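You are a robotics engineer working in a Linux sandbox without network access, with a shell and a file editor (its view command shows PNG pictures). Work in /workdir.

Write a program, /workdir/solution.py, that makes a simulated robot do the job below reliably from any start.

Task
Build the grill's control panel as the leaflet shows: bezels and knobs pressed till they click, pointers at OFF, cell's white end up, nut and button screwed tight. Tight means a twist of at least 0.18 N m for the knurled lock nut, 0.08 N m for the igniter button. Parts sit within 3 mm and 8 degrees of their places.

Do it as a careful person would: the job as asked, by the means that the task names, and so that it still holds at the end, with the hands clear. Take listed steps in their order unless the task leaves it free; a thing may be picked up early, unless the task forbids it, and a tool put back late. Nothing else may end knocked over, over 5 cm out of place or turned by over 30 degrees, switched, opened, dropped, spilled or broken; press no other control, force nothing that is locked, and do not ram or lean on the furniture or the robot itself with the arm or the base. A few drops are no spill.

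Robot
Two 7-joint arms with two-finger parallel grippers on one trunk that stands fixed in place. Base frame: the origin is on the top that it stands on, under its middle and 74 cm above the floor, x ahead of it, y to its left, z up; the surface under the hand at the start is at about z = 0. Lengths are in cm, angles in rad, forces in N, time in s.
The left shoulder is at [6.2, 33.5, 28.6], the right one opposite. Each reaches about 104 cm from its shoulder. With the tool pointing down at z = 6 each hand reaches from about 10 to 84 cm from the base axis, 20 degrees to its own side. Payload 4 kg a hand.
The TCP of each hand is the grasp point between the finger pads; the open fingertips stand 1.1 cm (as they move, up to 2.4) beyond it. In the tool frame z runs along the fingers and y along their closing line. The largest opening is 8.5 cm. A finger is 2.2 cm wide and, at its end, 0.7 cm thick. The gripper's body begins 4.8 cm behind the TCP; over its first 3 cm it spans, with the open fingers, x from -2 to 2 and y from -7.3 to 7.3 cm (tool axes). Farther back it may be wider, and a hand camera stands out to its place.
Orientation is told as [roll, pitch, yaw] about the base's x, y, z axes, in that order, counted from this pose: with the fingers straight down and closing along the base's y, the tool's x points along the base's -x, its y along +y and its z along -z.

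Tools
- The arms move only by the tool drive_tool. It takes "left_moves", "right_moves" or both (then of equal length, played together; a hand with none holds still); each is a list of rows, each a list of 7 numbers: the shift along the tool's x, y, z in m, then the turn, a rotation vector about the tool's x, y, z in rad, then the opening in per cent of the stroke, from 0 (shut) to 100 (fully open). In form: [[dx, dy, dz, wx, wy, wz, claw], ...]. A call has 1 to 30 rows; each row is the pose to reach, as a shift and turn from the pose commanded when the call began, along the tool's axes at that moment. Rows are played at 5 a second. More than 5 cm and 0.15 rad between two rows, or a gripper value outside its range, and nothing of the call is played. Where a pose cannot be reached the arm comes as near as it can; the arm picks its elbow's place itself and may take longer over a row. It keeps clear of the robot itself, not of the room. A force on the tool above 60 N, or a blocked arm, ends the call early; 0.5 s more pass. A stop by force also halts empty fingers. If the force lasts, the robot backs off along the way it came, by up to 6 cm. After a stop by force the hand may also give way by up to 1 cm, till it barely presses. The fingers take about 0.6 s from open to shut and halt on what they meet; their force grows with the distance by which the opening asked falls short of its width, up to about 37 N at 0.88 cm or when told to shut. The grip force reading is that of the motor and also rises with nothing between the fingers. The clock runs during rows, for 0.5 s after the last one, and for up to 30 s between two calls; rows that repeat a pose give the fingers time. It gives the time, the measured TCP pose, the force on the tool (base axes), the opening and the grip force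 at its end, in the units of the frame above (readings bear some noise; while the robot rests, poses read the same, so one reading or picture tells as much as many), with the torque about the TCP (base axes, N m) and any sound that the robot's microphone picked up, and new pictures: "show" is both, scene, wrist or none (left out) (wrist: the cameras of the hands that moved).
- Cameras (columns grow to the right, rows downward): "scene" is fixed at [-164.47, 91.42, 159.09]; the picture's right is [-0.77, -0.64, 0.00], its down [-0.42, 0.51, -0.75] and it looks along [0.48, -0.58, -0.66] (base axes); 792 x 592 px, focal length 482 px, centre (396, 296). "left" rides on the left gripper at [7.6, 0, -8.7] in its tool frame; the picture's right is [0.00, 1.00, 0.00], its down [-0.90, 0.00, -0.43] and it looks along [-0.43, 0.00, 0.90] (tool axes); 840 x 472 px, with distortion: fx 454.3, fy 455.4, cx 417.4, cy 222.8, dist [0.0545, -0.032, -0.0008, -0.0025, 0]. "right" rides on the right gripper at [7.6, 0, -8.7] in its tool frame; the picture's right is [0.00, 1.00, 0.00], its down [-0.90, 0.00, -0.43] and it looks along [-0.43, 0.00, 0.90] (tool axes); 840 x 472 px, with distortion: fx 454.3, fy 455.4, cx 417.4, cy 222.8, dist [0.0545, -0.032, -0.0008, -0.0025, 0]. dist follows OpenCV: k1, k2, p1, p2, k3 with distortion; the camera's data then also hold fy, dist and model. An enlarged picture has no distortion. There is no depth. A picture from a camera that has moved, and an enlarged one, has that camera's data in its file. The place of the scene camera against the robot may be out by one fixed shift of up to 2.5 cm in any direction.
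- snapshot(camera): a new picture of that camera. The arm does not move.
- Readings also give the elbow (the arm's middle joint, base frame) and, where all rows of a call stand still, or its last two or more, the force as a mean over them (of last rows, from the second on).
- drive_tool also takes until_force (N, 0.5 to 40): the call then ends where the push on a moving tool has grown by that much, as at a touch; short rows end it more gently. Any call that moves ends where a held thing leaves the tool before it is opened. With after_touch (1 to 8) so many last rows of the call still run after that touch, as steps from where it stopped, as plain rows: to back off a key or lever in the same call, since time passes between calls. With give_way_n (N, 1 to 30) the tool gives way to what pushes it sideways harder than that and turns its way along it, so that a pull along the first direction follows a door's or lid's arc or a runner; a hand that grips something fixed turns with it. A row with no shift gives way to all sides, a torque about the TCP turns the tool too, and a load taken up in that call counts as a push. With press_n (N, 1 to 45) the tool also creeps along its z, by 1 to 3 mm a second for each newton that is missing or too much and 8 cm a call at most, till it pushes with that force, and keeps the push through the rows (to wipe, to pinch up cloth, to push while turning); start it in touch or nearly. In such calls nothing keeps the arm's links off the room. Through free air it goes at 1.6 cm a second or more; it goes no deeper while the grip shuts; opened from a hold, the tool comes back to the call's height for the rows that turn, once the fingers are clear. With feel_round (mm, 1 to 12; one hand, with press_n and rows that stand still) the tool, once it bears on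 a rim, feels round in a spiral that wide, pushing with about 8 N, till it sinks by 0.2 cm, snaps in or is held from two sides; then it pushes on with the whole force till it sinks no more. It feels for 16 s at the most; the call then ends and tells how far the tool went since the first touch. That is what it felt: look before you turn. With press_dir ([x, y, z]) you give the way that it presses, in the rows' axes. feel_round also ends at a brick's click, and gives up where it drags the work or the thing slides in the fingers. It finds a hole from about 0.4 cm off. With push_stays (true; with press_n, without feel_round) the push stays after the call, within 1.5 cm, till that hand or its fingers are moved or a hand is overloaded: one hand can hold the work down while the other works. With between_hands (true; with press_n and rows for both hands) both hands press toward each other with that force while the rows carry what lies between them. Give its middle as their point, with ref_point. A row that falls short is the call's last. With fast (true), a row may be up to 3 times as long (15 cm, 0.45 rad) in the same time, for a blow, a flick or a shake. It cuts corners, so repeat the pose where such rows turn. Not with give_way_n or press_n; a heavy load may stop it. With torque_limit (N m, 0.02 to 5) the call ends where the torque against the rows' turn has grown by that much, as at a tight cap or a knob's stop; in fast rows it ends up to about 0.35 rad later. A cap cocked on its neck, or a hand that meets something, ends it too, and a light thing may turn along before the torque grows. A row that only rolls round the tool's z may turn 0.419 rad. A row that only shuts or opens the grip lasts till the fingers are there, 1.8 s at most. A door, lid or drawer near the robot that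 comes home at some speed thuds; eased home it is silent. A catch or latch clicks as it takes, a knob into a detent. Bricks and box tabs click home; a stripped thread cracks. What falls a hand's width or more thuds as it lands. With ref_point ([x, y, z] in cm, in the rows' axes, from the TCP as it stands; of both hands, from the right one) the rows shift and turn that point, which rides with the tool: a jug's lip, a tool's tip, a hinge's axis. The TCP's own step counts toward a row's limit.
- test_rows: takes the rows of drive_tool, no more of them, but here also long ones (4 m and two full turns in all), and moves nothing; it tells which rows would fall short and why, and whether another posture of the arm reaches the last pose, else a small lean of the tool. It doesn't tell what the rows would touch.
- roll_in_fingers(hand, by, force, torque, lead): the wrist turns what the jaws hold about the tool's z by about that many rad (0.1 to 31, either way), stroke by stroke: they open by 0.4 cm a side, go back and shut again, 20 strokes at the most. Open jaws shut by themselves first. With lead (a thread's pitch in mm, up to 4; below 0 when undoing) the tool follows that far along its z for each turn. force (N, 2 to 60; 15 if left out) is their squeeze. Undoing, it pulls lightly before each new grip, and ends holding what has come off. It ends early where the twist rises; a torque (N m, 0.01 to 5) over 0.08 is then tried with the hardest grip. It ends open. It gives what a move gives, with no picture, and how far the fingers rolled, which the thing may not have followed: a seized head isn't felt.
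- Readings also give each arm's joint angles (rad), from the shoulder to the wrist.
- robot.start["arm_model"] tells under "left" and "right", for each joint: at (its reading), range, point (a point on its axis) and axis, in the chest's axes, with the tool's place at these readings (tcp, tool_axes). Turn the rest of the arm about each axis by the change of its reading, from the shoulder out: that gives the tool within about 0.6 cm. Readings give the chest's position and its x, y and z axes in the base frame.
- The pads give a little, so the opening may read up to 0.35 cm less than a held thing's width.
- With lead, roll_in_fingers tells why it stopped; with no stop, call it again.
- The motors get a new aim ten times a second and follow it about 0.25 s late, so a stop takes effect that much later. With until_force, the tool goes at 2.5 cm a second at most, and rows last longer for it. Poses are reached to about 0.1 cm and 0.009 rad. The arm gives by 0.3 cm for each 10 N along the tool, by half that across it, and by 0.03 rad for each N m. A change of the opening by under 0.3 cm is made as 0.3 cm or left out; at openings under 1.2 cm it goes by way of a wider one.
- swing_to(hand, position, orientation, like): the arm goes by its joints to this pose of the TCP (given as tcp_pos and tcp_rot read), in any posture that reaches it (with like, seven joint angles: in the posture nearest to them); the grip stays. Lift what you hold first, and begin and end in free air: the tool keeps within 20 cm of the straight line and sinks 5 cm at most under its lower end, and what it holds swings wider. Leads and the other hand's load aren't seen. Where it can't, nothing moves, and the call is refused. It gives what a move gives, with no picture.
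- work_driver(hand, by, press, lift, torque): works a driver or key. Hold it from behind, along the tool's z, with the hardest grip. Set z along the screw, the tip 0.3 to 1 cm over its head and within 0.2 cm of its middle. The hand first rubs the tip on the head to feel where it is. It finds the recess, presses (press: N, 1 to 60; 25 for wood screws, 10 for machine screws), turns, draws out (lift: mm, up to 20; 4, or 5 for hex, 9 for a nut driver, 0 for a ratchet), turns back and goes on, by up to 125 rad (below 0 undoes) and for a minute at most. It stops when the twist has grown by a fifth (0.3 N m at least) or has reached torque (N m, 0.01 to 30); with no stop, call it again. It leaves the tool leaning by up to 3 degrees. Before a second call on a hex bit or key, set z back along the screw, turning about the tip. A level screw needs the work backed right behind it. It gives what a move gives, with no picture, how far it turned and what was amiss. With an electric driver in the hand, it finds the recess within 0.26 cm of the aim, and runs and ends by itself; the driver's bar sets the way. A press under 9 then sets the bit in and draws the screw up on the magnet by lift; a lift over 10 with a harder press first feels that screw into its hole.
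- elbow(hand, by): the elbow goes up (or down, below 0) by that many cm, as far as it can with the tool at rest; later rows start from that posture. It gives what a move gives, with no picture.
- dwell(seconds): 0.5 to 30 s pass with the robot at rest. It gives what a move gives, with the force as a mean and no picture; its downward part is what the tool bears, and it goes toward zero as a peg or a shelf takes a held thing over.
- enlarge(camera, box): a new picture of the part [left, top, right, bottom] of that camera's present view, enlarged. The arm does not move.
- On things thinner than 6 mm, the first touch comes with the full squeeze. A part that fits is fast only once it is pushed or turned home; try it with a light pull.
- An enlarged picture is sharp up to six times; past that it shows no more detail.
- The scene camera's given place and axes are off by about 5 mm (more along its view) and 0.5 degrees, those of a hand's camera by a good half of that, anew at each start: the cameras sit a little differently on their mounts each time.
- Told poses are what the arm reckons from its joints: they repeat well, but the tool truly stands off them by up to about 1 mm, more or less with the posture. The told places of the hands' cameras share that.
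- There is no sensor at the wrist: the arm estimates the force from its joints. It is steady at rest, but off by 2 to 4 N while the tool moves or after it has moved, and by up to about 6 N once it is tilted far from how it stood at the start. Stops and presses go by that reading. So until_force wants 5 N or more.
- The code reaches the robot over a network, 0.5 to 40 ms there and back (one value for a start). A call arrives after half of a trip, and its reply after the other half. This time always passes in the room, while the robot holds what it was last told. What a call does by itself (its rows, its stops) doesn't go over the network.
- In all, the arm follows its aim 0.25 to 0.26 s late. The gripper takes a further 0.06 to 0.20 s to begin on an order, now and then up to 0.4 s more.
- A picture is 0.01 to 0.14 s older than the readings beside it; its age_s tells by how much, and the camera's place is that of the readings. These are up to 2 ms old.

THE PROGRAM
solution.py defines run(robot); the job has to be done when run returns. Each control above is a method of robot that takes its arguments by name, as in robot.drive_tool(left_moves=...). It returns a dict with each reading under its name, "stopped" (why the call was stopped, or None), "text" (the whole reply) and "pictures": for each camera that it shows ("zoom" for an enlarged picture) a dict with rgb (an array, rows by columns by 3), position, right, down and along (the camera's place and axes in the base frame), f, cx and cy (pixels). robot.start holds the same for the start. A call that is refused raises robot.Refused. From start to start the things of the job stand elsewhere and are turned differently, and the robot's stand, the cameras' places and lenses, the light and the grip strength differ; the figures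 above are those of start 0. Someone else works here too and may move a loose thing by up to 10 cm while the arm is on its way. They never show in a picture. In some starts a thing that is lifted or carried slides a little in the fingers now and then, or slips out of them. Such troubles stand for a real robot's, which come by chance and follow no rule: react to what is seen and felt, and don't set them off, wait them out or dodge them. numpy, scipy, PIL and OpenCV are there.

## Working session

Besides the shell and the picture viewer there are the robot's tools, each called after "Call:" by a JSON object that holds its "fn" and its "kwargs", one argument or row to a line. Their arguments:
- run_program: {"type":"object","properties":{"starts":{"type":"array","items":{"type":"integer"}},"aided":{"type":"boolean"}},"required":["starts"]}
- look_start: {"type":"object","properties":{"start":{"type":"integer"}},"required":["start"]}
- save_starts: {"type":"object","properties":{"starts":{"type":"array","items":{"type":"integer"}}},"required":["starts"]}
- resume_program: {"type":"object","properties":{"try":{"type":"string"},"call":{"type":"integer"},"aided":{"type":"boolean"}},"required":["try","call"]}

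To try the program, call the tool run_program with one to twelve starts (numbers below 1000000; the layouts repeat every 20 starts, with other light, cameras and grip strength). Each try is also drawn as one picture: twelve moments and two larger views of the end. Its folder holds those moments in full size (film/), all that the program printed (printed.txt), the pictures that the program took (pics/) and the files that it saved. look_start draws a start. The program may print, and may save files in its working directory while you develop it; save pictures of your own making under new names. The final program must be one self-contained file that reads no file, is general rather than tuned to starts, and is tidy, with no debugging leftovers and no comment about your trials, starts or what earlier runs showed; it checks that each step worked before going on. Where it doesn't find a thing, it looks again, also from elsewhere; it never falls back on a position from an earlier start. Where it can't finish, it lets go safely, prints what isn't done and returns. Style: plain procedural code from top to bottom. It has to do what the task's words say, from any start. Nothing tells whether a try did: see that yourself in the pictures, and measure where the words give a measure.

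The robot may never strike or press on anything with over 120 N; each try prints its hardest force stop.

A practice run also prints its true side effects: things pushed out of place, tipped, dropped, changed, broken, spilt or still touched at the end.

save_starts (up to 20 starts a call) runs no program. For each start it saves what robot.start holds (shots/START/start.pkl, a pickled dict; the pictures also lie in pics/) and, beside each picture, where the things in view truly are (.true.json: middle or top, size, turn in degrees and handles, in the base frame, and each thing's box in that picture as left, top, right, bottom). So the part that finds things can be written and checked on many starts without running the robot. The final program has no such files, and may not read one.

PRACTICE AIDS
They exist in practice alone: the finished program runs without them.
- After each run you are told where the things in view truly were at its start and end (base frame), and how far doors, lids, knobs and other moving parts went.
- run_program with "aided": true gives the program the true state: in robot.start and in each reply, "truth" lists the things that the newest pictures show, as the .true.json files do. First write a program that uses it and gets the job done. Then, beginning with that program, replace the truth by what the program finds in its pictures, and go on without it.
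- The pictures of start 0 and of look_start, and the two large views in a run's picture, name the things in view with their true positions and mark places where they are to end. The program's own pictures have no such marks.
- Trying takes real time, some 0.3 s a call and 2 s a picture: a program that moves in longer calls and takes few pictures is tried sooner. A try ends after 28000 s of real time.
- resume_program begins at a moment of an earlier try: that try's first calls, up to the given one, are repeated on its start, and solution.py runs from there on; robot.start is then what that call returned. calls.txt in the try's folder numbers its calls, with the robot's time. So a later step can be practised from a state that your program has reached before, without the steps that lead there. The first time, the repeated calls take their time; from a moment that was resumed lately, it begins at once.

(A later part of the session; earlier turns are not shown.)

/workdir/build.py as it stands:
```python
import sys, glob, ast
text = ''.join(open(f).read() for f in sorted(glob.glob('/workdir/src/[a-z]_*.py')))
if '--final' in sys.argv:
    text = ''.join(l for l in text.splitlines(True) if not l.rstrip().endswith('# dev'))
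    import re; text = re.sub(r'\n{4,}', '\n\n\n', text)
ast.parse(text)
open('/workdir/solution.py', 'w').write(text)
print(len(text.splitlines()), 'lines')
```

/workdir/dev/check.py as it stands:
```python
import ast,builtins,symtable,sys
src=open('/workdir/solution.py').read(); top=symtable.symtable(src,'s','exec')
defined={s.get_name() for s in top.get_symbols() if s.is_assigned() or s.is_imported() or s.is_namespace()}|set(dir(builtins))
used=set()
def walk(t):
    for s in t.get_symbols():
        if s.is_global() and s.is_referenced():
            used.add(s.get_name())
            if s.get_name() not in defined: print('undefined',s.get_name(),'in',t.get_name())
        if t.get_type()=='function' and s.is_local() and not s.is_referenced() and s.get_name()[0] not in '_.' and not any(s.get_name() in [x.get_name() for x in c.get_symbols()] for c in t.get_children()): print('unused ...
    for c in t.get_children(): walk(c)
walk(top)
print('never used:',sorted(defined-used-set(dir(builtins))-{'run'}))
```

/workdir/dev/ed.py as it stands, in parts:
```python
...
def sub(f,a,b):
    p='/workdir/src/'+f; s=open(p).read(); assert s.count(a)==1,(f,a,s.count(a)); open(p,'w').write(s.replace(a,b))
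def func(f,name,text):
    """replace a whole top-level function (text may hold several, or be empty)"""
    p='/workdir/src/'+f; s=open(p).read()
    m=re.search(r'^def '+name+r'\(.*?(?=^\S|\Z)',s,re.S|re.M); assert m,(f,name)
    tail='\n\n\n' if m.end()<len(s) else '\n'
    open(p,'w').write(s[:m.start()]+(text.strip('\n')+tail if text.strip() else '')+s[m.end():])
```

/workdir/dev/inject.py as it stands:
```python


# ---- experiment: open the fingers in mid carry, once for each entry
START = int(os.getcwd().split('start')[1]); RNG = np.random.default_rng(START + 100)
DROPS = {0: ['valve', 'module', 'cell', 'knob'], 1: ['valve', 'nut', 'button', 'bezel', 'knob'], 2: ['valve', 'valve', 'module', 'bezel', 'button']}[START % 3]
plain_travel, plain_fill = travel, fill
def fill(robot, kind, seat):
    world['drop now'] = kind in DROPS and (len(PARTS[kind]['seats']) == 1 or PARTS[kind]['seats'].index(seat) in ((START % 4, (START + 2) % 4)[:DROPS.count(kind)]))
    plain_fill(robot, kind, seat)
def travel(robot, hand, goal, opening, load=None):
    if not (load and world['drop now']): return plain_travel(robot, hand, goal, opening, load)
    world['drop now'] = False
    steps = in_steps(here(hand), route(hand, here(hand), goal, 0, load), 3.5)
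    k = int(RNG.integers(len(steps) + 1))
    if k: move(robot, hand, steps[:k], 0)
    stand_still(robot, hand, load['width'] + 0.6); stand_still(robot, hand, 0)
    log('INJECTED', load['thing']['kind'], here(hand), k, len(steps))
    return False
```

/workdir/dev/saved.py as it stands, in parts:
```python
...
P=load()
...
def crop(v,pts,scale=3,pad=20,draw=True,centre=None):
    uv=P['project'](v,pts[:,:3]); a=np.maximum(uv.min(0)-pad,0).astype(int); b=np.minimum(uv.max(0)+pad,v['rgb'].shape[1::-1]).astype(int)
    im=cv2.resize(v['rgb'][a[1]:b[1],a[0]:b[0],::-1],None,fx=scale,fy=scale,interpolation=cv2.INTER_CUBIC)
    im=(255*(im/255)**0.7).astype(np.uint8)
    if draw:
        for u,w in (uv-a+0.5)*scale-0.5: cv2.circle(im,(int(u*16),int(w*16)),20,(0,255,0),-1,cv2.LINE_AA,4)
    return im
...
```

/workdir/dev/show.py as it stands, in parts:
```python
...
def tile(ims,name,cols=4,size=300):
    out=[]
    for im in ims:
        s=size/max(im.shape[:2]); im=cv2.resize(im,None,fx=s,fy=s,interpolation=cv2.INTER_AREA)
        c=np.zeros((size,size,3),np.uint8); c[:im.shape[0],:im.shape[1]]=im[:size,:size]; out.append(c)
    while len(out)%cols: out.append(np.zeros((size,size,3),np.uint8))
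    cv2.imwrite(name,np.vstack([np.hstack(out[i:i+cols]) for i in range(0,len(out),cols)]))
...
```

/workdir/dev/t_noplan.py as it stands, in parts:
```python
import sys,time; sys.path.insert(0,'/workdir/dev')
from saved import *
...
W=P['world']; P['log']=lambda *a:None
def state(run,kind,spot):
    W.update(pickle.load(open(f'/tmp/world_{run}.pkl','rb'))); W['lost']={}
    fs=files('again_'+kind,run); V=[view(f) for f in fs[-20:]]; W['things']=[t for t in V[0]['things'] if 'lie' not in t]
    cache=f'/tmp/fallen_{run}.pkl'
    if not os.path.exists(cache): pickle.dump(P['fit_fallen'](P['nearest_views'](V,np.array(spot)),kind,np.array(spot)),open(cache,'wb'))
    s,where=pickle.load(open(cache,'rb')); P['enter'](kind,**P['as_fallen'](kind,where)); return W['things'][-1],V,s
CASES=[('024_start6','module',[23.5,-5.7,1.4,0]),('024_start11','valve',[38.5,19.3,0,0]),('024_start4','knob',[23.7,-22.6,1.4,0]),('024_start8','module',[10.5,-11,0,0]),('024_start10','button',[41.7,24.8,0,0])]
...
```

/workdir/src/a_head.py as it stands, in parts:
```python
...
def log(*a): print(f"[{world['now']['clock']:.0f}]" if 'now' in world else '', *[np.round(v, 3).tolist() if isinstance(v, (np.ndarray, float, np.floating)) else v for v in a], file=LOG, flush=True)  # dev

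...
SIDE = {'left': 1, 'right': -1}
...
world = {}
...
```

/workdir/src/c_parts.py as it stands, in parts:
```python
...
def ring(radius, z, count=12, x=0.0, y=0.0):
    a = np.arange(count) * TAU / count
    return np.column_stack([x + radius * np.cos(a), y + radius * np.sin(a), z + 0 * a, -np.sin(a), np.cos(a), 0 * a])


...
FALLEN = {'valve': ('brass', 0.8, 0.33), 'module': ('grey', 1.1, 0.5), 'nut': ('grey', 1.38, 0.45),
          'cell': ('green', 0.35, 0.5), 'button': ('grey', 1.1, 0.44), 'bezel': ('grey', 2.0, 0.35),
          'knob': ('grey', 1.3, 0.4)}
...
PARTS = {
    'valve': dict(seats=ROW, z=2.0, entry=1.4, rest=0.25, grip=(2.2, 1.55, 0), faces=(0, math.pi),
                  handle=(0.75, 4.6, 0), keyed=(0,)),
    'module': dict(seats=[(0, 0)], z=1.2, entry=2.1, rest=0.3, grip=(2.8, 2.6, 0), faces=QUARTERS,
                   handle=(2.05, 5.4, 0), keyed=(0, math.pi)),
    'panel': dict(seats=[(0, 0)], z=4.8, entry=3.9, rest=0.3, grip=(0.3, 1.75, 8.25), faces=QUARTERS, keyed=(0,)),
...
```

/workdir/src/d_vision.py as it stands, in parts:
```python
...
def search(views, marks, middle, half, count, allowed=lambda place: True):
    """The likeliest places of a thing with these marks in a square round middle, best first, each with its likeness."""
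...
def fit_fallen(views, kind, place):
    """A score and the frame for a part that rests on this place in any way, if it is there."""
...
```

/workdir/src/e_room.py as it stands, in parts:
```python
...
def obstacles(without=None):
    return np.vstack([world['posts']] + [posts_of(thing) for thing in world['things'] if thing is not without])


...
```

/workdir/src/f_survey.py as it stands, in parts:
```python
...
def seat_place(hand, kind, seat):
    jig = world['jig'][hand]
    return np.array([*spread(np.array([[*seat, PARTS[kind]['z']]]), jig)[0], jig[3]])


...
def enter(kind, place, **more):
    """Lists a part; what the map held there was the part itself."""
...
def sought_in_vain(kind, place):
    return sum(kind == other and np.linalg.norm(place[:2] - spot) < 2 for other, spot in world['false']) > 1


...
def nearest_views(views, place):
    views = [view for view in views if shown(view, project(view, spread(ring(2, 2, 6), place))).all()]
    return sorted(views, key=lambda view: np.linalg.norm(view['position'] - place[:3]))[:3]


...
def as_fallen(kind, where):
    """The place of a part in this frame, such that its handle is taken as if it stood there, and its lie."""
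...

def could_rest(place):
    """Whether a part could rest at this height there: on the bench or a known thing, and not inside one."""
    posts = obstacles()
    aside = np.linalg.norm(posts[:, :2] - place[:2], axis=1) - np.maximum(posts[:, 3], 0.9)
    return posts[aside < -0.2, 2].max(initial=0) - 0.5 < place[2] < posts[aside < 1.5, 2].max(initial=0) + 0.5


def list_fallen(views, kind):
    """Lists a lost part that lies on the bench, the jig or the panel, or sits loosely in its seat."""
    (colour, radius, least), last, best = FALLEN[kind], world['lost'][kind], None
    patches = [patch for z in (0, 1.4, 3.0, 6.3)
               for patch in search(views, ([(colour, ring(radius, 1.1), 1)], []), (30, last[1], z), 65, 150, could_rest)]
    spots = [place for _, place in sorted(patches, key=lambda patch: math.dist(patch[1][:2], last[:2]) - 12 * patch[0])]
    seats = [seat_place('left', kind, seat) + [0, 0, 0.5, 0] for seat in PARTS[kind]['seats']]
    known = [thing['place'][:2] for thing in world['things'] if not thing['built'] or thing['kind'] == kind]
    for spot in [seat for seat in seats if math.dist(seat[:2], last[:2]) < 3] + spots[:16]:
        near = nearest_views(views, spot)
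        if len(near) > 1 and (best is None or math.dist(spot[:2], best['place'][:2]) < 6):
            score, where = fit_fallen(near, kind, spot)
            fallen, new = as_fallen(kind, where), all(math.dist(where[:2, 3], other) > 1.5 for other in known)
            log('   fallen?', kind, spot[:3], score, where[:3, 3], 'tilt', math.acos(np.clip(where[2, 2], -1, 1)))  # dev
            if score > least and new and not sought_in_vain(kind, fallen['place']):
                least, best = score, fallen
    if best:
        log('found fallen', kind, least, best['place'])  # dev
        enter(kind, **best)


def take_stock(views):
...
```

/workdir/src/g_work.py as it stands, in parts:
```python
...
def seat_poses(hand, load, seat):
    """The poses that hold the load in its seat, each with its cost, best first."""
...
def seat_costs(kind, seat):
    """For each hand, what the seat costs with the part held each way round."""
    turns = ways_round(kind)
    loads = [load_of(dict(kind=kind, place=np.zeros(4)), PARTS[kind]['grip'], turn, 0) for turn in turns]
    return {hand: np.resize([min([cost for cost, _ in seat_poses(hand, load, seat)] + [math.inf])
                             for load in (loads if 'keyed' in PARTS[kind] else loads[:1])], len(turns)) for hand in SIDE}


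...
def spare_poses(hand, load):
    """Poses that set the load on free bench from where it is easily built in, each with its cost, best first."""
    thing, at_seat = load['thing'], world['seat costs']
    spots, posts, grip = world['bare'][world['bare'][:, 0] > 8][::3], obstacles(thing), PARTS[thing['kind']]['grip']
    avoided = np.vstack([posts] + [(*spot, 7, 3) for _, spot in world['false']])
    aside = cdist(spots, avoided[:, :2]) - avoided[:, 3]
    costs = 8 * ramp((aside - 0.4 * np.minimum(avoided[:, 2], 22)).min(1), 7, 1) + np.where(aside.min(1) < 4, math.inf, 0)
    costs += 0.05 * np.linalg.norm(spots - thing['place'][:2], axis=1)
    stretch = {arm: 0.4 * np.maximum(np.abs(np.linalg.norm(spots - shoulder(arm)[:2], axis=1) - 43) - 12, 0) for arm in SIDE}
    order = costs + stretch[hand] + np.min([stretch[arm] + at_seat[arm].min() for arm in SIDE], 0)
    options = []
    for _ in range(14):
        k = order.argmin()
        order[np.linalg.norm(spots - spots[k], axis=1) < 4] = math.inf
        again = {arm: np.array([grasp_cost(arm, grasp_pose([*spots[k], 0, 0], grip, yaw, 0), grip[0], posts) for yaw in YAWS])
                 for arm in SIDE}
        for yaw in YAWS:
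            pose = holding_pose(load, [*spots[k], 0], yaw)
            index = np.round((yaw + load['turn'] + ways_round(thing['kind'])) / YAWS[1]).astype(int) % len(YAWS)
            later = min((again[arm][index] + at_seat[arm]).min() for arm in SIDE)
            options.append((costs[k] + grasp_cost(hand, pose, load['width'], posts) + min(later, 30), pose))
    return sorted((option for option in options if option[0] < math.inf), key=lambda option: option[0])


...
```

```bash
cd /workdir && cat > /tmp/e.py <<'EOF'
import sys; sys.path.insert(0,'/workdir/dev')
from ed import *
C,D,E,F,G='c_parts.py','d_vision.py','e_room.py','f_survey.py','g_work.py'
func(F,'could_rest','''def could_rest(place):
    """Whether a part could rest at this height there: on the bench or a known thing, and not inside one."""
    posts = obstacles()
    aside = np.linalg.norm(posts[:, :2] - place[:2], axis=1) - np.maximum(posts[:, 3], 0.9)
    return posts[aside < -0.2, 2].max(initial=0) - 0.5 < place[2] < posts[aside < 1.5, 2].max(initial=0) + 0.5


def in_the_open(place):
    """Whether a place is too far from all known things to be mistaken for a part of one."""
    posts = obstacles()
    return (np.linalg.norm(posts[:, :2] - place[:2], axis=1) > posts[:, 3] + 0.5 + 0.3 * np.minimum(posts[:, 2], 8)).all()
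''')
func(F,'list_fallen','''def list_fallen(views, kind):
    """Lists a lost part that lies on the bench, the jig or the panel, or sits loosely in its seat."""
    (colour, radius, least), last, best = FALLEN[kind], world['lost'][kind], None
    patches = [patch for z in (0, 1.4, 3.0, 6.3)
               for patch in search(views, ([(colour, ring(radius, 1.1), 1)], []), (30, last[1], z), 65, 150, could_rest)]
    patches.sort(key=lambda patch: math.dist(patch[1][:2], last[:2]) - 12 * patch[0] - 25 * in_the_open(patch[1]))
    seats = [seat_place('left', kind, seat) + [0, 0, 0.5, 0] for seat in PARTS[kind]['seats']]
    known = [thing['place'][:2] for thing in world['things'] if not thing['built'] or thing['kind'] == kind]
    for spot in [place for _, place in patches[:18]] + [seat for seat in seats if math.dist(seat[:2], last[:2]) < 3]:
        near = nearest_views(views, spot)
        if len(near) > 1 and (best is None or math.dist(spot[:2], best['place'][:2]) < 5):
            score, where = fit_fallen(near, kind, spot)
            score, fallen = score + 0.06 * in_the_open(where[:, 3]), as_fallen(kind, where)
            new = all(math.dist(where[:2, 3], other) > 1.5 for other in known)
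            log('   fallen?', kind, spot[:3], score, where[:3, 3], 'tilt', math.acos(np.clip(where[2, 2], -1, 1)))  # dev
            if score > least and new and not sought_in_vain(kind, fallen['place']):
                least, best = score, fallen
    if best:
        log('found fallen', kind, least, best['place'])  # dev
        enter(kind, **best)
''')
sub(C,"'button': ('grey', 1.1, 0.44)","'button': ('grey', 1.1, 0.48)")
sub(G,"""    return {hand: np.resize([min([cost for cost, _ in seat_poses(hand, load, seat)] + [math.inf])""","""    return {hand: np.resize([min([cost for cost, _ in seat_poses(hand, load, seat)] + [60.0])""")
sub(G,"later = min((again[arm][index] + at_seat[arm]).min() for arm in SIDE)","later = min((again[arm][index] + at_seat[arm]).min() for arm in SIDE) - min(at_seat[arm].min() for arm in SIDE)")
EOF
python3 /tmp/e.py; cat > /tmp/p.py <<'EOF'
import sys; sys.path.insert(0,'/workdir/dev')
from t_noplan import *
for k,last in [(3,[27.2,-1]),(4,[42.9,26.4]),(0,[27,-5.9])][int(sys.argv[1])::2]:
    run,kind,spot=CASES[k]; t,V,s=state(run,kind,spot); W['things'].pop(); W['lost']={kind:np.array(last)}; out=[]; P['log']=lambda *a: out.append(a)
    t0=time.time(); P['list_fallen'](V,kind); print(run,f'{time.time()-t0:.0f}s',[(a[2].round().tolist(),round(float(a[3]),2)) for a in out[:-1]],out[-1][2:])
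    W['seat costs']=P['seat_costs'](kind,P['PARTS'][kind]['seats'][0]); o=P['grasp_options'](kind); print([(x['hand'],round(x['yaw'],1),x['pitch'],round(x['cost'])) for x in o[:3]])
    x=o[0]; print([(round(c,1),p.round(1).tolist()) for c,p in P['spare_poses'](x['hand'],P['load_of'](x['thing'],x['grip'],x['yaw'],x['pitch']))[:2]])
EOF
python3 /tmp/p.py 0 > /tmp/f1.txt 2>&1 & python3 /tmp/p.py 1 > /tmp/f2.txt 2>&1; wait; cat /tmp/f1.txt /tmp/f2.txt | sed 's/np.float64//g' | cut -c1-700
```

```text
024_start8 38s [([10.0, -12.0, 0.0], 0.73)] ((0.7258670752512715), array([11.39646697, -8.84161981, -4.54124596,  1.25105071]))
[('right', (4.4), -0.75, -41), ('right', (4.4), -0.6, -41), ('right', (4.4), -0.5, -41)]
[((1.0), [18.1, -10.1, 7.4, 5.5, 0.8]), ((1.2), [17.8, 7.6, 7.4, 5.2, 0.8])]
024_start6 230s [([23.0, -5.0, 1.0], 0.66), ([22.0, -7.0, 0.0], 0.66), ([22.0, -4.0, 0.0], 0.65), ([20.0, -6.0, 0.0], 0.35), ([24.0, -6.0, 3.0], 0.66), ([25.0, -5.0, 3.0], 0.66)] ((0.6574464341326121), array([20.2242123 , -5.7267458 , -4.70288415, -3.13304023]))
[('right', (0.0), -0.3, 28), ('left', (0.0), -0.3, 28), ('right', (0.0), 0, 29)]
[((1.1), [16.0, 9.8, 6.9, 5.2, 1.2]), ((1.6), [15.0, 13.8, 6.9, 5.2, 1.2])]
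024_start10 272s [([54.0, 24.0, 3.0], 0.17), ([54.0, 21.0, 3.0], 0.19), ([53.0, 34.0, 3.0], 0.19), ([52.0, 16.0, 6.0], 0.16), ([54.0, 5.0, 3.0], 0.32), ([36.0, 27.0, 0.0], 0.1), ([36.0, 23.0, 0.0], 0.18), ([36.0, 31.0, 1.0], 0.1), ([34.0, 24.0, 6.0], 0.22), ([33.0, 28.0, 6.0], 0.41), ([34.0, 31.0, 6.0], 0.29), ([34.0, 21.0, 6.0], 0.17), ([36.0, 19.0, 1.0], 0.17), ([32.0, 26.0, 6.0], 0.13), ([36.0, 24.0, 1.0], 0.17), ([33.0, 23.0, 6.0], 0.25), ([36.0, 27.0, 3.0], 0.27)] (array([53.95, 26.2 ,  3.  ]), (0.20602237219324385), array([56.67561941, 24.92021308,  5.72053928]), 'tilt', 1.935677245705491)
[]
Traceback (most recent call last):
  File "/tmp/p.py", line 7, in <module>
    x=o[0]; print([(round(c,1),p.round(1).tolist()) for c,p in P['spare_poses'](x['hand'],P['load_of'](x['thing'],x['grip'],x['yaw'],x['pitch']))[:2]])
      ~^^^
IndexError: list index out of range
```

```bash
cd /workdir && cat > /tmp/p.py <<'EOF'
import sys; sys.path.insert(0,'/workdir/dev')
from t_noplan import *
run,kind,spot=CASES[4]; t,V,s=state(run,kind,spot); W['things'].pop()
sp=np.array(spot,float); print(P['could_rest'](sp),P['in_the_open'](sp))
for r in (1.1,0.8):
  print([(round(a,2),b.round(1).tolist()) for a,b in P['search'](V,([('grey',P['ring'](r,1.1),1)],[]),sp,2,2)])
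ims=[]
for v in P['nearest_views'](V,sp):
    pts=P['spread'](P['ring'](1.1,1.1),sp); ims.append(crop(v,pts,4,25))
    g=dict(v,rgb=np.dstack([P['colours'](v)[c] for c in ('grey','dark','red')])); ims.append(crop(g,pts,4,25,False))
tile(ims,'/tmp/f1.png',6,200)
EOF
python3 /tmp/p.py
```

```text
True True
[(0.53, [42.0, 24.6, 0.0, 0.0])]
[(1.0, [41.9, 24.6, 0.0, 0.0])]
```

View /tmp/f1.png

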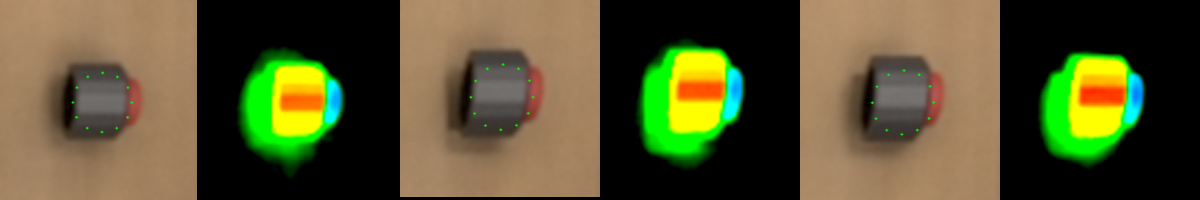

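```bash
cd /workdir && cat > /tmp/e.py <<'EOF'
import sys; sys.path.insert(0,'/workdir/dev')
from ed import *
C,D,E,F,G='c_parts.py','d_vision.py','e_room.py','f_survey.py','g_work.py'
func(F,'could_rest','''def could_rest(place):
    """Whether a part could rest at this height there: on the bench or a listed thing, and not inside anything."""
    posts = obstacles()
    aside = np.linalg.norm(posts[:, :2] - place[:2], axis=1) - np.maximum(posts[:, 3], 0.9)
    beside = (aside < 1.5) & (posts[:, 3] > 0)
    return posts[aside < -0.2, 2].max(initial=0) - 0.5 < place[2] < posts[beside, 2].max(initial=0) + 0.5
''')
sub(F,"([(colour, ring(radius, 1.1), 1)], []), (30, last[1], z), 65, 150, could_rest)]","([(colour, ring(radius, 1.1), 0.75)], []), (30, last[1], z), 65, 500, could_rest)]")
EOF
python3 /tmp/e.py; cat > /tmp/p.py <<'EOF'
import sys; sys.path.insert(0,'/workdir/dev')
from t_noplan import *
for k,last in [(3,[27.2,-1]),(4,[42.9,26.4]),(1,[37.2,28.5]),(2,[33.7,-28])][int(sys.argv[1])::2]:
    run,kind,spot=CASES[k]; t,V,s=state(run,kind,spot); W['things'].pop(); W['lost']={kind:np.array(last)}; out=[]; P['log']=lambda *a: out.append(a)
    t0=time.time(); P['list_fallen'](V,kind); print(run,f'{time.time()-t0:.0f}s',[(a[2].round().tolist(),round(float(a[3]),2)) for a in out[:-1]],out[-1][2:])
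EOF
python3 /tmp/p.py 0 > /tmp/f1.txt 2>&1 & python3 /tmp/p.py 1 > /tmp/f2.txt 2>&1; wait; cat /tmp/f1.txt /tmp/f2.txt | sed 's/np.float64//g' | cut -c1-600
```

```text
024_start8 57s [([11.0, -10.0, 0.0], 0.44), ([10.0, -12.0, 0.0], 0.73)] ((0.7259550731703983), array([11.39668897, -8.84145564, -4.54103749,  1.25103998]))
024_start11 232s [([38.0, 21.0, 0.0], 0.34), ([37.0, 20.0, 1.0], 0.34), ([37.0, 20.0, 0.0], 0.34), ([39.0, 20.0, 1.0], 0.28), ([38.0, 19.0, 0.0], 0.34), ([39.0, 23.0, 1.0], 0.26)] ((0.34485882993765243), array([39.10277555, 22.75974458, -4.4       ,  0.92186718]))
024_start10 30s [([42.0, 25.0, 0.0], 0.54)] ((0.537720776497935), array([41.65937544, 24.86562128,  0.23948638,  3.1140286 ]))
024_start4 323s [([33.0, -24.0, 6.0], 0.26), ([33.0, -58.0, 0.0], 0.27), ([29.0, -58.0, 0.0], 0.23), ([38.0, -58.0, 0.0], 0.27), ([42.0, -57.0, 0.0], 0.22), ([26.0, -58.0, 0.0], 0.23), ([35.0, -59.0, 0.0], 0.33), ([34.0, -25.0, 1.0], 0.24), ([40.0, -59.0, 0.0], 0.25), ([31.0, -59.0, 0.0], 0.3), ([34.0, -21.0, 6.0], 0.35), ([22.0, -58.0, 0.0], 0.35), ([36.0, -22.0, 0.0], 0.26), ([27.0, -59.0, 0.0], 0.22), ([44.0, -59.0, 0.0], 0.28), ([47.0, -58.0, 0.0], 0.31)] (array([ 33.4, -60.6,   0. ]), (0.3820301172352762), array([ 33.1810025 , -60.13815035,   1.02011013]), 'tilt', 1.2925364938216266)
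```

```bash
cd /workdir && python3 build.py && python3 dev/check.py | grep -v "^unused"; cp solution.py bak/solution_025.py
```

```text
1597 lines
never used: ['json', 'os', 'time']
```

Call:
{"fn": "run_program", "kwargs": {
  "starts": [60,61,62,63,64,65,66]
}}

```text
start 60: the program ran to its end; ended at 781 s after 473 calls; force stops 0; side effects: none; picture: runs/025_start60/film.png
truly, at the start (base frame, cm): control panel middle [44.8, 14.2, 1.7], turned -91.0 degrees; gas valve middle [34.7, 51.9, 3.2], turned 19.0 degrees; gas valve middle [50.4, 48.1, 3.2], turned -5.0 degrees; gas valve middle [18.3, 10.2, 3.2], turned -55.0 degrees; igniter module middle [45.6, 60.6, 3.7], turned -57.0 degrees; igniter cell middle [32.1, 46.3, 2.5], turned -71.0 degrees; knob bezel middle [12.5, -13.5, 0.7], turned 109.0 degrees; knob bezel middle [33.2, -17.0, 0.7], turned -22.0 degrees; control knob middle [23.3, -31.9, 1.6], turned -48.0 degrees; knob bezel middle [47.4, -16.0, 0.7], turned 174.0 degrees; control knob middle [37.1, -25.6, 1.6], turned 62.0 degrees; knob bezel middle [65.5, -10.8, 0.7], turned 107.0 degrees; control knob middle [54.6, -24.3, 1.6], turned 93.0 degrees; knurled lock nut middle [61.3, 47.4, 0.5], turned 168.0 degrees; igniter button middle [58.4, 53.8, 1.3], turned 147.0 degrees; leaflet middle [62.1, 17.6, 13.3], turned -89.0 degrees
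truly, at the end (base frame, cm): control panel middle [44.8, 14.2, 1.7], turned -91.0 degrees; gas valve middle [34.7, 51.9, 3.2], turned 19.0 degrees; gas valve middle [50.1, 52.8, 2.5], turned 11.0 degrees; gas valve middle [18.3, 10.2, 3.2], turned -55.0 degrees; igniter module middle [45.6, 60.6, 3.7], turned -57.0 degrees; igniter cell middle [32.1, 46.3, 2.5], turned -71.0 degrees; knob bezel middle [12.5, -13.5, 0.7], turned 109.0 degrees; control knob middle [13.0, -26.5, 1.6], turned -4.0 degrees; knob bezel middle [33.2, -17.0, 0.7], turned -22.0 degrees; control knob middle [23.3, -31.9, 1.6], turned -48.0 degrees; control knob middle [37.1, -25.6, 1.6], turned 62.0 degrees; knob bezel middle [65.5, -10.8, 0.7], turned 107.0 degrees; control knob middle [54.6, -24.3, 1.6], turned 93.0 degrees; knurled lock nut middle [61.3, 47.4, 0.5], turned 168.0 degrees; igniter button middle [58.4, 53.8, 1.3], turned 147.0 degrees; kebab skewer middle [25.1, 76.1, 9.1], turned -90.0 degrees
Stopped: no valve could be found and built in
Not done: valve, valve, valve, valve, module, panel, nut, cell, button, bezel, bezel, bezel, bezel, knob, knob, knob, knob

start 61: the program ran to its end; ended at 1299 s after 744 calls; force stops 0; side effects: none; picture: runs/025_start61/film.png
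truly, at the start (base frame, cm): control panel middle [45.3, 4.9, 1.7], turned -92.0 degrees; gas valve middle [50.9, 46.1, 3.2], turned 56.0 degrees; gas valve middle [30.8, 44.3, 3.2], turned 89.0 degrees; gas valve middle [6.9, 23.6, 3.2], turned 53.0 degrees; igniter module middle [30.3, 35.3, 3.7], turned 81.0 degrees; igniter cell middle [39.9, 55.0, 2.5], turned -161.0 degrees; control knob middle [18.5, -44.5, 1.6], turned -168.0 degrees; knob bezel middle [37.3, -28.6, 0.7], turned -76.0 degrees; control knob middle [25.8, -36.1, 1.6], turned -113.0 degrees; knob bezel middle [45.8, -25.9, 0.7], turned 176.0 degrees; control knob middle [41.4, -38.4, 1.6], turned -176.0 degrees; knob bezel middle [62.7, -25.2, 0.7], turned 168.0 degrees; control knob middle [59.1, -44.6, 1.6], turned 147.0 degrees; knurled lock nut middle [46.3, 33.6, 0.5], turned -3.0 degrees; igniter button middle [52.0, 52.5, 1.3], turned 75.0 degrees; kebab skewer middle [30.1, 57.1, 9.1], turned -90.0 degrees
truly, at the end (base frame, cm): control panel middle [30.0, 4.0, 6.5], turned -90.0 degrees; gas valve middle [31.2, 22.5, 5.2], turned -90.0 degrees; gas valve middle [31.2, 12.5, 5.2], turned -91.0 degrees; knob bezel middle [30.0, 22.5, 6.6], turned 109.0 degrees; control knob middle [30.0, -14.5, 8.4], turned -89.0 degrees; control knob middle [30.0, 22.5, 8.4], turned -90.0 degrees; knob bezel middle [30.0, -14.5, 6.6], turned -147.0 degrees; control knob middle [30.0, 12.5, 8.4], turned -93.0 degrees; kebab skewer middle [30.1, 57.1, 9.1], turned -90.0 degrees; rub tin middle [7.5, -65.5, 0.8], turned -6.0 degrees; smoking chips carton middle [21.5, -66.0, 0.8], turned 5.0 degrees

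start 62: the program ran to its end; ended at 1226 s after 702 calls; force stops 0; side effects: none; picture: runs/025_start62/film.png
truly, at the start (base frame, cm): control panel middle [45.2, -26.0, 1.7], turned -90.0 degrees; gas valve middle [21.6, 4.7, 3.2], turned 178.0 degrees; gas valve middle [58.4, 16.5, 3.2], turned -162.0 degrees; gas valve middle [7.7, -11.5, 3.2], turned 142.0 degrees; igniter module middle [47.5, 6.0, 3.7], turned -118.0 degrees; igniter cell middle [35.8, 16.2, 2.5], turned -94.0 degrees; knob bezel middle [7.9, -45.7, 0.7], turned -8.0 degrees; control knob middle [12.4, -72.1, 1.6], turned -126.0 degrees; knob bezel middle [27.7, -60.8, 0.7], turned -63.0 degrees; control knob middle [22.0, -72.2, 1.6], turned -123.0 degrees; knob bezel middle [37.5, -60.0, 0.7], turned 3.0 degrees; control knob middle [36.4, -67.2, 1.6], turned 174.0 degrees; knob bezel middle [48.4, -54.9, 0.7], turned -93.0 degrees; control knob middle [58.5, -64.8, 1.6], turned -26.0 degrees; knurled lock nut middle [59.1, 7.8, 0.5], turned -17.0 degrees; igniter button middle [38.3, 22.0, 1.3], turned 125.0 degrees
truly, at the end (base frame, cm): control panel middle [30.0, -26.0, 6.5], turned -90.0 degrees; gas valve middle [31.2, -34.4, 5.2], turned -90.0 degrees; gas valve middle [31.2, -17.5, 5.2], turned -91.0 degrees; igniter module middle [27.1, -26.0, 4.9], turned 88.0 degrees; knob bezel middle [30.0, -44.5, 6.6], turned 128.0 degrees; knob bezel middle [30.0, -17.5, 6.6], turned 27.0 degrees; control knob middle [30.0, -17.5, 8.4], turned -89.0 degrees; control knob middle [30.0, -34.4, 8.4], turned -90.0 degrees; control knob middle [30.0, -44.5, 8.4], turned -90.0 degrees; knurled lock nut middle [27.1, -26.0, 6.8], turned -74.0 degrees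; igniter button middle [27.1, -26.0, 8.9], turned 81.0 degrees; kebab skewer middle [30.1, 31.6, 9.1], turned -90.0 degrees

start 63: the program ran to its end; ended at 1182 s after 636 calls; force stops 0; side effects: none; picture: runs/025_start63/film.png
truly, at the start (base frame, cm): control panel middle [44.7, -6.0, 1.7], turned -88.0 degrees; gas valve middle [18.5, -16.1, 3.2], turned 108.0 degrees; gas valve middle [13.9, 12.6, 3.2], turned -54.0 degrees; gas valve middle [42.5, 24.6, 3.2], turned 66.0 degrees; igniter module middle [51.3, 25.6, 3.7], turned 87.0 degrees; igniter cell middle [55.1, 38.8, 2.5], turned -119.0 degrees; knob bezel middle [16.6, -25.2, 0.7], turned -159.0 degrees; control knob middle [14.6, -44.6, 1.6], turned -149.0 degrees; knob bezel middle [32.1, -40.8, 0.7], turned -61.0 degrees; control knob middle [29.1, -52.5, 1.6], turned -125.0 degrees; knob bezel middle [44.3, -36.8, 0.7], turned -87.0 degrees; control knob middle [42.1, -52.1, 1.6], turned -106.0 degrees; knob bezel middle [64.8, -36.7, 0.7], turned 25.0 degrees; control knob middle [50.9, -47.4, 1.6], turned -57.0 degrees; knurled lock nut middle [57.8, 26.8, 0.5], turned 165.0 degrees; igniter button middle [38.0, 40.9, 1.3], turned 174.0 degrees
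truly, at the end (base frame, cm): control panel middle [30.0, -6.0, 6.5], turned -90.0 degrees; gas valve middle [31.2, -24.5, 5.2], turned -90.0 degrees; gas valve middle [31.2, -14.5, 5.2], turned -90.0 degrees; knob bezel middle [30.0, -24.5, 6.6], turned -142.0 degrees; control knob middle [30.0, -24.5, 8.4], turned -90.0 degrees; knob bezel middle [30.0, 12.5, 6.6], turned 27.0 degrees; control knob middle [30.0, 2.6, 8.4], turned -90.0 degrees; knob bezel middle [30.0, 2.5, 6.6], turned -27.0 degrees; control knob middle [30.0, -14.5, 8.4], turned -89.0 degrees; knob bezel middle [30.0, -14.5, 6.6], turned 114.0 degrees; control knob middle [30.0, 12.5, 8.4], turned -89.0 degrees; igniter button middle [27.1, -6.0, 8.9], turned 99.0 degrees; rub tin middle [7.5, -75.5, 0.8], turned -6.0 degrees; smoking chips carton middle [21.5, -76.0, 0.8], turned 5.0 degrees

start 64: the program ran to its end; ended at 1424 s after 802 calls; force stops 0; side effects: none; picture: runs/025_start64/film.png
truly, at the start (base frame, cm): control panel middle [44.2, -1.9, 1.7], turned -91.0 degrees; gas valve middle [33.7, 46.5, 3.2], turned -55.0 degrees; gas valve middle [41.5, 30.8, 3.2], turned 68.0 degrees; gas valve middle [15.3, 28.5, 3.2], turned -148.0 degrees; igniter module middle [62.6, 45.4, 3.7], turned -33.0 degrees; igniter cell middle [35.0, 53.3, 2.5], turned -27.0 degrees; knob bezel middle [41.2, -31.2, 0.7], turned -87.0 degrees; control knob middle [42.1, -40.0, 1.6], turned 91.0 degrees; knob bezel middle [53.8, -31.8, 0.7], turned -88.0 degrees; control knob middle [53.9, -48.2, 1.6], turned 76.0 degrees; knurled lock nut middle [52.8, 30.7, 0.5], turned -33.0 degrees; igniter button middle [45.2, 48.1, 1.3], turned 106.0 degrees; leaflet middle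 [63.0, 1.2, 13.3], turned -92.0 degrees; kebab skewer middle [30.1, 52.1, 9.1], turned -90.0 degrees; kebab skewer middle [25.1, 52.1, 9.1], turned -90.0 degrees; kebab skewer middle [30.1, 56.6, 9.1], turned -90.0 degrees
truly, at the end (base frame, cm): control panel middle [30.1, -1.0, 6.5], turned -90.0 degrees; gas valve middle [31.2, -19.5, 5.2], turned -90.0 degrees; gas valve middle [31.2, 7.5, 5.2], turned -90.0 degrees; gas valve middle [31.2, -9.6, 5.2], turned -90.0 degrees; knob bezel middle [30.1, -9.5, 6.6], turned -79.0 degrees; control knob middle [30.0, -19.5, 8.4], turned -89.0 degrees; knob bezel middle [30.1, 7.5, 6.6], turned 51.0 degrees; control knob middle [30.0, 17.6, 8.4], turned -91.0 degrees; knob bezel middle [30.1, -19.5, 6.6], turned -9.0 degrees; control knob middle [30.0, 7.5, 8.4], turned -90.0 degrees; knob bezel middle [30.1, 17.5, 6.6], turned -28.0 degrees; control knob middle [30.0, -9.6, 8.4], turned -91.0 degrees; knurled lock nut middle [27.1, -1.0, 6.8], turned -102.0 degrees; igniter button middle [27.1, -1.0, 8.9], turned 35.0 degrees; kebab skewer middle [25.1, 61.1, 9.1], turned -90.0 degrees; kebab skewer middle [25.1, 56.4, 9.1], turned -90.0 degrees

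start 65: the program ran to its end; ended at 1383 s after 786 calls; force stops 0; side effects: none; picture: runs/025_start65/film.png
truly, at the start (base frame, cm): control panel middle [45.4, 5.0, 1.7], turned -88.0 degrees; gas valve middle [11.2, 45.7, 3.2], turned 14.0 degrees; gas valve middle [29.7, 36.3, 3.2], turned -156.0 degrees; gas valve middle [17.7, 39.3, 3.2], turned 167.0 degrees; igniter cell middle [26.6, 41.9, 2.5], turned 66.0 degrees; control knob middle [35.3, -35.9, 1.6], turned -28.0 degrees; knob bezel middle [42.8, -26.4, 0.7], turned 165.0 degrees; control knob middle [36.7, -43.7, 1.6], turned 54.0 degrees; knob bezel middle [59.5, -27.3, 0.7], turned -88.0 degrees; control knob middle [55.2, -45.3, 1.6], turned 86.0 degrees; knurled lock nut middle [58.8, 33.0, 0.5], turned 49.0 degrees; igniter button middle [57.1, 51.5, 1.3], turned -27.0 degrees; kebab skewer middle [30.1, 57.1, 9.1], turned -90.0 degrees; kebab skewer middle [25.1, 57.1, 9.1], turned -90.0 degrees; kebab skewer middle [30.1, 61.6, 9.1], turned -90.0 degrees; leaflet middle [64.1, 3.5, 13.3], turned -90.0 degrees
truly, at the end (base frame, cm): control panel middle [30.0, 4.1, 6.5], turned -90.0 degrees; gas valve middle [31.2, -4.4, 5.2], turned -90.0 degrees; gas valve middle [31.2, -14.5, 5.2], turned -90.0 degrees; knob bezel middle [30.0, -4.4, 6.6], turned -73.0 degrees; control knob middle [30.0, -14.5, 8.4], turned -90.0 degrees; knob bezel middle [30.0, -14.4, 6.6], turned -142.0 degrees; control knob middle [30.0, 22.5, 8.4], turned -90.0 degrees; knob bezel middle [30.0, 22.6, 6.6], turned -106.0 degrees; control knob middle [30.0, 12.6, 8.4], turned -92.0 degrees; knob bezel middle [30.0, 12.6, 6.6], turned -28.0 degrees; control knob middle [30.0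, -4.4, 8.4], turned -89.0 degrees; knurled lock nut middle [27.1, 4.0, 6.8], turned -23.0 degrees; igniter button middle [27.1, 4.0, 8.9], turned -101.0 degrees; kebab skewer middle [25.1, 61.4, 9.1], turned -90.0 degrees; kebab skewer middle [25.1, 66.1, 9.1], turned -90.0 degrees; kebab skewer middle [25.1, 57.1, 9.1], turned -90.0 degrees

start 66: the program ran to its end; ended at 1310 s after 722 calls; force stops 0; side effects: none; picture: runs/025_start66/film.png
truly, at the start (base frame, cm): control panel middle [45.7, -6.0, 1.7], turned -91.0 degrees; gas valve middle [43.5, 22.4, 3.2], turned 158.0 degrees; gas valve middle [24.4, 33.7, 3.2], turned -158.0 degrees; gas valve middle [66.9, 27.5, 3.2], turned -129.0 degrees; igniter module middle [58.6, 25.0, 3.7], turned -151.0 degrees; igniter cell middle [39.9, 36.2, 2.5], turned -19.0 degrees; knob bezel middle [30.0, -36.9, 0.7], turned 15.0 degrees; control knob middle [26.5, -48.8, 1.6], turned -117.0 degrees; knob bezel middle [38.9, -38.0, 0.7], turned 79.0 degrees; control knob middle [40.1, -47.5, 1.6], turned 99.0 degrees; knob bezel middle [60.2, -36.3, 0.7], turned -99.0 degrees; control knob middle [50.4, -46.0, 1.6], turned 54.0 degrees; knurled lock nut middle [51.5, 22.6, 0.5], turned -107.0 degrees; igniter button middle [48.9, 31.0, 1.3], turned -168.0 degrees; leaflet middle [63.9, -3.3, 13.3], turned -88.0 degrees; kebab skewer middle [30.1, 47.1, 9.1], turned -90.0 degrees
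truly, at the end (base frame, cm): control panel middle [30.1, -6.0, 6.5], turned -90.0 degrees; gas valve middle [31.2, 12.5, 5.2], turned -90.0 degrees; gas valve middle [31.2, -24.5, 5.2], turned -90.0 degrees; gas valve middle [31.2, 2.5, 5.2], turned -90.0 degrees; gas valve middle [31.2, -14.5, 5.2], turned -90.0 degrees; knob bezel middle [30.0, -24.5, 6.6], turned -47.0 degrees; control knob middle [30.0, -24.5, 8.4], turned -88.0 degrees; knob bezel middle [30.0, -14.5, 6.6], turned 58.0 degrees; control knob middle [30.0, -14.5, 8.4], turned -90.0 degrees; knob bezel middle [30.1, 2.5, 6.6], turned 168.0 degrees; control knob middle [30.0, 2.5, 8.4], turned -90.0 degrees; knurled lock nut middle [27.1, -6.0, 6.8], turned -180.0 degrees; igniter button middle [27.1, -6.0, 8.9], turned 133.0 degrees; kebab skewer middle [25.1, 56.1, 9.1], turned -90.0 degrees; kebab skewer middle [25.1, 51.4, 9.1], turned -90.0 degrees; kebab skewer middle [30.1, 55.9, 9.1], turned -90.0 degrees
```

```bash
cd /workdir; grep -v "^\[[0-9]*\] found [a-z]* 1\.\|calibrated\|^\[[0-9]*\] jig\|wall" runs/025_start60/log.txt | cut -c1-210 | head -50
```

```text
[190] choose valve (2.9, 18.5) left at [50.266, 46.775, 0.0, 1.474] yaw 4.616 pitch 0 w 2.2 cost 7.166  end [29.976, 32.41, 6.027, 3.141, 0.0]
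[195]   sight valve [50.273, 46.857, 0.0, 1.489] [0.988, 0.651] 
[204]   grip 2.2 46.4 [-0.023, -0.007, -0.017, -0.006, -0.004] [0.7, -0.9, -1.0]
[210]   held [0.055, 0.029, -0.003] -0.0 -0.001 [0.742, 0.768]
[217]   lowered [-0.053, -0.05, 0.503, -0.002, 0.007] [0.7, 0.2, -0.7]
[219]   pressed {} [-0.063, -0.04, 0.493, -0.002, 0.012] [-1.5, 1.0, 10.7] 
[224]   pressed {'feel_round': 4} [-0.053, 0.11, 0.503, -0.001, 0.014] [0.5, -1.5, 0.2] : it sank and bears again, or is held from two sides; the comm
[230]   held [0.118, -0.0, 0.476] -0.002 -0.0 [0.53, 0.745]
[236]   put down [-0.005, -0.017, 0.027, -0.002, -0.005]
[239] choose valve (2.9, 18.5) left at [50.274, 46.866, 0.0, 7.772] yaw 10.913 pitch 0 w 2.2 cost 6.858  end [29.976, 32.41, 6.027, 3.141, 0.0]
[241]   sight valve [50.253, 46.748, 0.0, 1.494] [0.987, 0.607] 
[250]   grip 2.2 46.0 [-0.013, 0.052, 0.053, -0.008, 0.0] [-0.6, 0.4, -1.8]
[251]   STOP left stopped in row 5 (left hand): the held thing left the tool; the commanded pose is now the  [50.22, 46.72, 11.6, 4.637, 0.002] [50.253, 46.748, 13.027, 4.636, 0.0]
[255]   DROPPED valve [29.92, 32.39, 11.43, 3.141, 0.002]
[258]   truth []
[293] choose valve (2.9, 18.5) left at [50.5, 51.145, 0.0, 1.68] yaw 4.822 pitch 0 w 2.2 cost 6.85  end [29.976, 32.41, 6.027, 3.141, 0.0]
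[302]   sight valve [50.547, 50.609, -0.0, 1.557] [0.7, 0.302] 
[311]   grip 2.2 45.4 [0.013, -0.029, -0.017, 0.005, -0.002] [0.0, -0.5, -2.0]
[317]   held [-0.855, 0.007, 1.28] 0.271 -0.001 [0.24, 0.433]
[317]   SLID
[321]   held [-0.204, -0.001, -0.004] 0.0 -0.001 [0.319, 0.397]
[327]   put down [-0.017, -0.049, 0.883, 0.002, -0.007]
[329] choose valve (2.9, 18.5) left at [50.547, 50.638, 0.0, 1.55] yaw 4.691 pitch 0 w 2.2 cost 6.849  end [29.976, 32.41, 6.027, 3.141, 0.0]
[331]   sight valve [50.436, 50.098, 0.0, 1.525] [0.688, 0.319] 
[340]   grip 2.2 45.9 [0.054, -0.038, 0.023, 0.004, 0.005] [0.3, 0.3, -2.0]
[342]   STOP left stopped in row 5 (left hand): the held thing left the tool; the commanded pose is now the  [50.41, 50.13, 11.04, 4.67, 0.0] [50.436, 50.098, 13.027, 4.666, 0.0]
[346]   DROPPED valve [29.95, 32.41, 11.45, 3.138, 0.002]
[349]   truth []
[389] choose valve (2.9, 18.5) left at [50.25, 51.161, 0.0, 4.695] yaw 7.837 pitch 0 w 2.2 cost 6.856  end [29.976, 32.41, 6.027, 3.141, 0.0]
[394]   sight valve [50.34, 51.352, -0.0, -1.608] [0.924, 0.364] 
[404]   grip 2.2 45.7 [-0.08, -0.002, -0.047, 0.002, 0.005] [-0.2, 0.4, -1.0]
[410]    posture left [30.02, 32.37, 11.37, 3.145, 0.0] [0.613, 0.234, 0.703, 2.443, -0.295, 0.536, 0.328]
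[410]   held [1.794, 0.0, -0.154] -0.333 -0.0 [0.323, 0.472]
[410]   SLID
[414]   held [-0.004, -0.002, 0.001] -0.0 0.0 [0.357, 0.44]
[421]   put down [0.041, -0.009, 0.352, 0.0, 0.002]
[423] choose valve (2.9, 18.5) left at [50.341, 51.357, 0.0, -1.608] yaw 1.533 pitch 0 w 2.2 cost 6.852  end [29.976, 32.41, 6.027, 3.141, 0.0]
[425]   sight valve [50.382, 51.7, -0.0, -1.638] [0.902, 0.361] 
[435]   grip 2.2 46.0 [0.028, 0.05, 0.003, 0.002, 0.0] [-0.1, 1.1, -0.8]
[441]   held [-0.084, 0.02, -0.002] 0.0 -0.0 [0.337, 0.386]
[448]   lowered [-0.087, -0.051, 0.922, -0.005, -0.001] [-0.9, 0.0, 0.2]
[450]   pressed {} [-0.157, -0.071, 0.872, -0.006, -0.005] [-2.2, -0.6, 7.7] 
[467]   pressed {'feel_round': 4} [-0.257, 0.009, 0.922, 0.009, 0.026] [9.1, -2.8, 7.8] 
[473]   held [0.079, 0.008, 0.002] 0.0 -0.0 [0.345, 0.404]
[480]   put down [-0.015, 0.012, 0.011, -0.007, -0.0]
[482] choose valve (2.9, 18.5) left at [50.378, 51.647, 0.0, 4.652] yaw 7.793 pitch 0 w 2.2 cost 6.853  end [29.976, 32.41, 6.027, 3.141, 0.0]
[484]   sight valve [50.329, 51.377, -0.0, -1.591] [0.961, 0.326] 
[493]   grip 2.2 45.8 [0.021, -0.017, 0.023, 0.0, -0.003] [-0.6, -1.0, -1.5]
[500]   held [0.96, 0.018, -0.018] -0.336 -0.0 [0.311, 0.412]
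[500]   SLID
```

```bash
cd /workdir && cat dev/odd.sh; for s in 61 62 63 64 65 66; do echo "== $s"; grep -h "DROPPED\|SLID\|NO \|NOT \|STOP\|fallen\|None\|refused" runs/025_start$s/log.txt | grep -v "held thing left\|fallen?" | cut -c1-170 | head -5; done
```

```text
#!/bin/bash
# unusual lines of a run's logs
for d in /workdir/runs/$1_start*; do echo "== ${d##*/} $(grep -c choose $d/log.txt) picks, $(grep -c relay $d/log.txt) relays, $(tail -1 $d/log.txt)"; grep -E "STOP|NOT|SLID|NO |DROP|refused|posture|thud|crack|sight \w+ None|Error|pressed" $d/log.txt | grep -v "row 1 (.* hand): the held thing left" | cut -c1-${2:-150} | head -${3:-14}; done
== 61
[296]   DROPPED valve [30.01, -4.58, 11.4, 6.28, 0.0]
[343]   SLID
[639]   rolled 14.486 None [27.05, 3.99, 9.14, -1.669, 0.0]
[809]   rolled 14.486 None [26.98, 3.94, 10.82, -1.667, -0.001]
== 62
[613]   rolled 13.788 None [27.04, -26.1, 9.21, -1.234, -0.007]
[795]   rolled 15.533 None [27.14, -26.02, 10.62, -1.14, -0.007]
== 63
[541]   rolled 14.486 None [27.07, -6.0, 9.14, -1.653, 0.0]
[710]   rolled 14.661 None [27.07, -6.02, 10.56, -1.578, -0.003]
== 64
[630]   rolled 17.453 None [27.09, -0.96, 9.03, -1.761, 0.002]
[842]   rolled 14.486 None [27.11, -0.99, 10.69, -1.651, -0.005]
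[956]   NO GRIP [0.032, -0.008, 0.011, -0.006, -0.002] 
[962]   sight bezel None [0.0, 0.065] False
[1076]   sight bezel None [0.0, 0.147] False
== 65
[562]   NO GRIP [-0.049, -0.076, -0.036, 0.003, 0.003] 
[567]   sight nut None [0.0, 0.071] False
[676]   rolled 14.486 None [27.16, 3.99, 9.01, -1.653, 0.0]
[872]   rolled 14.835 None [27.13, 4.08, 10.61, -1.747, -0.003]
== 66
[632]   rolled 17.977 None [27.08, -5.87, 9.01, -1.48, -0.002]
[793]   rolled 15.708 None [27.07, -5.85, 10.77, -1.569, 0.007]
```

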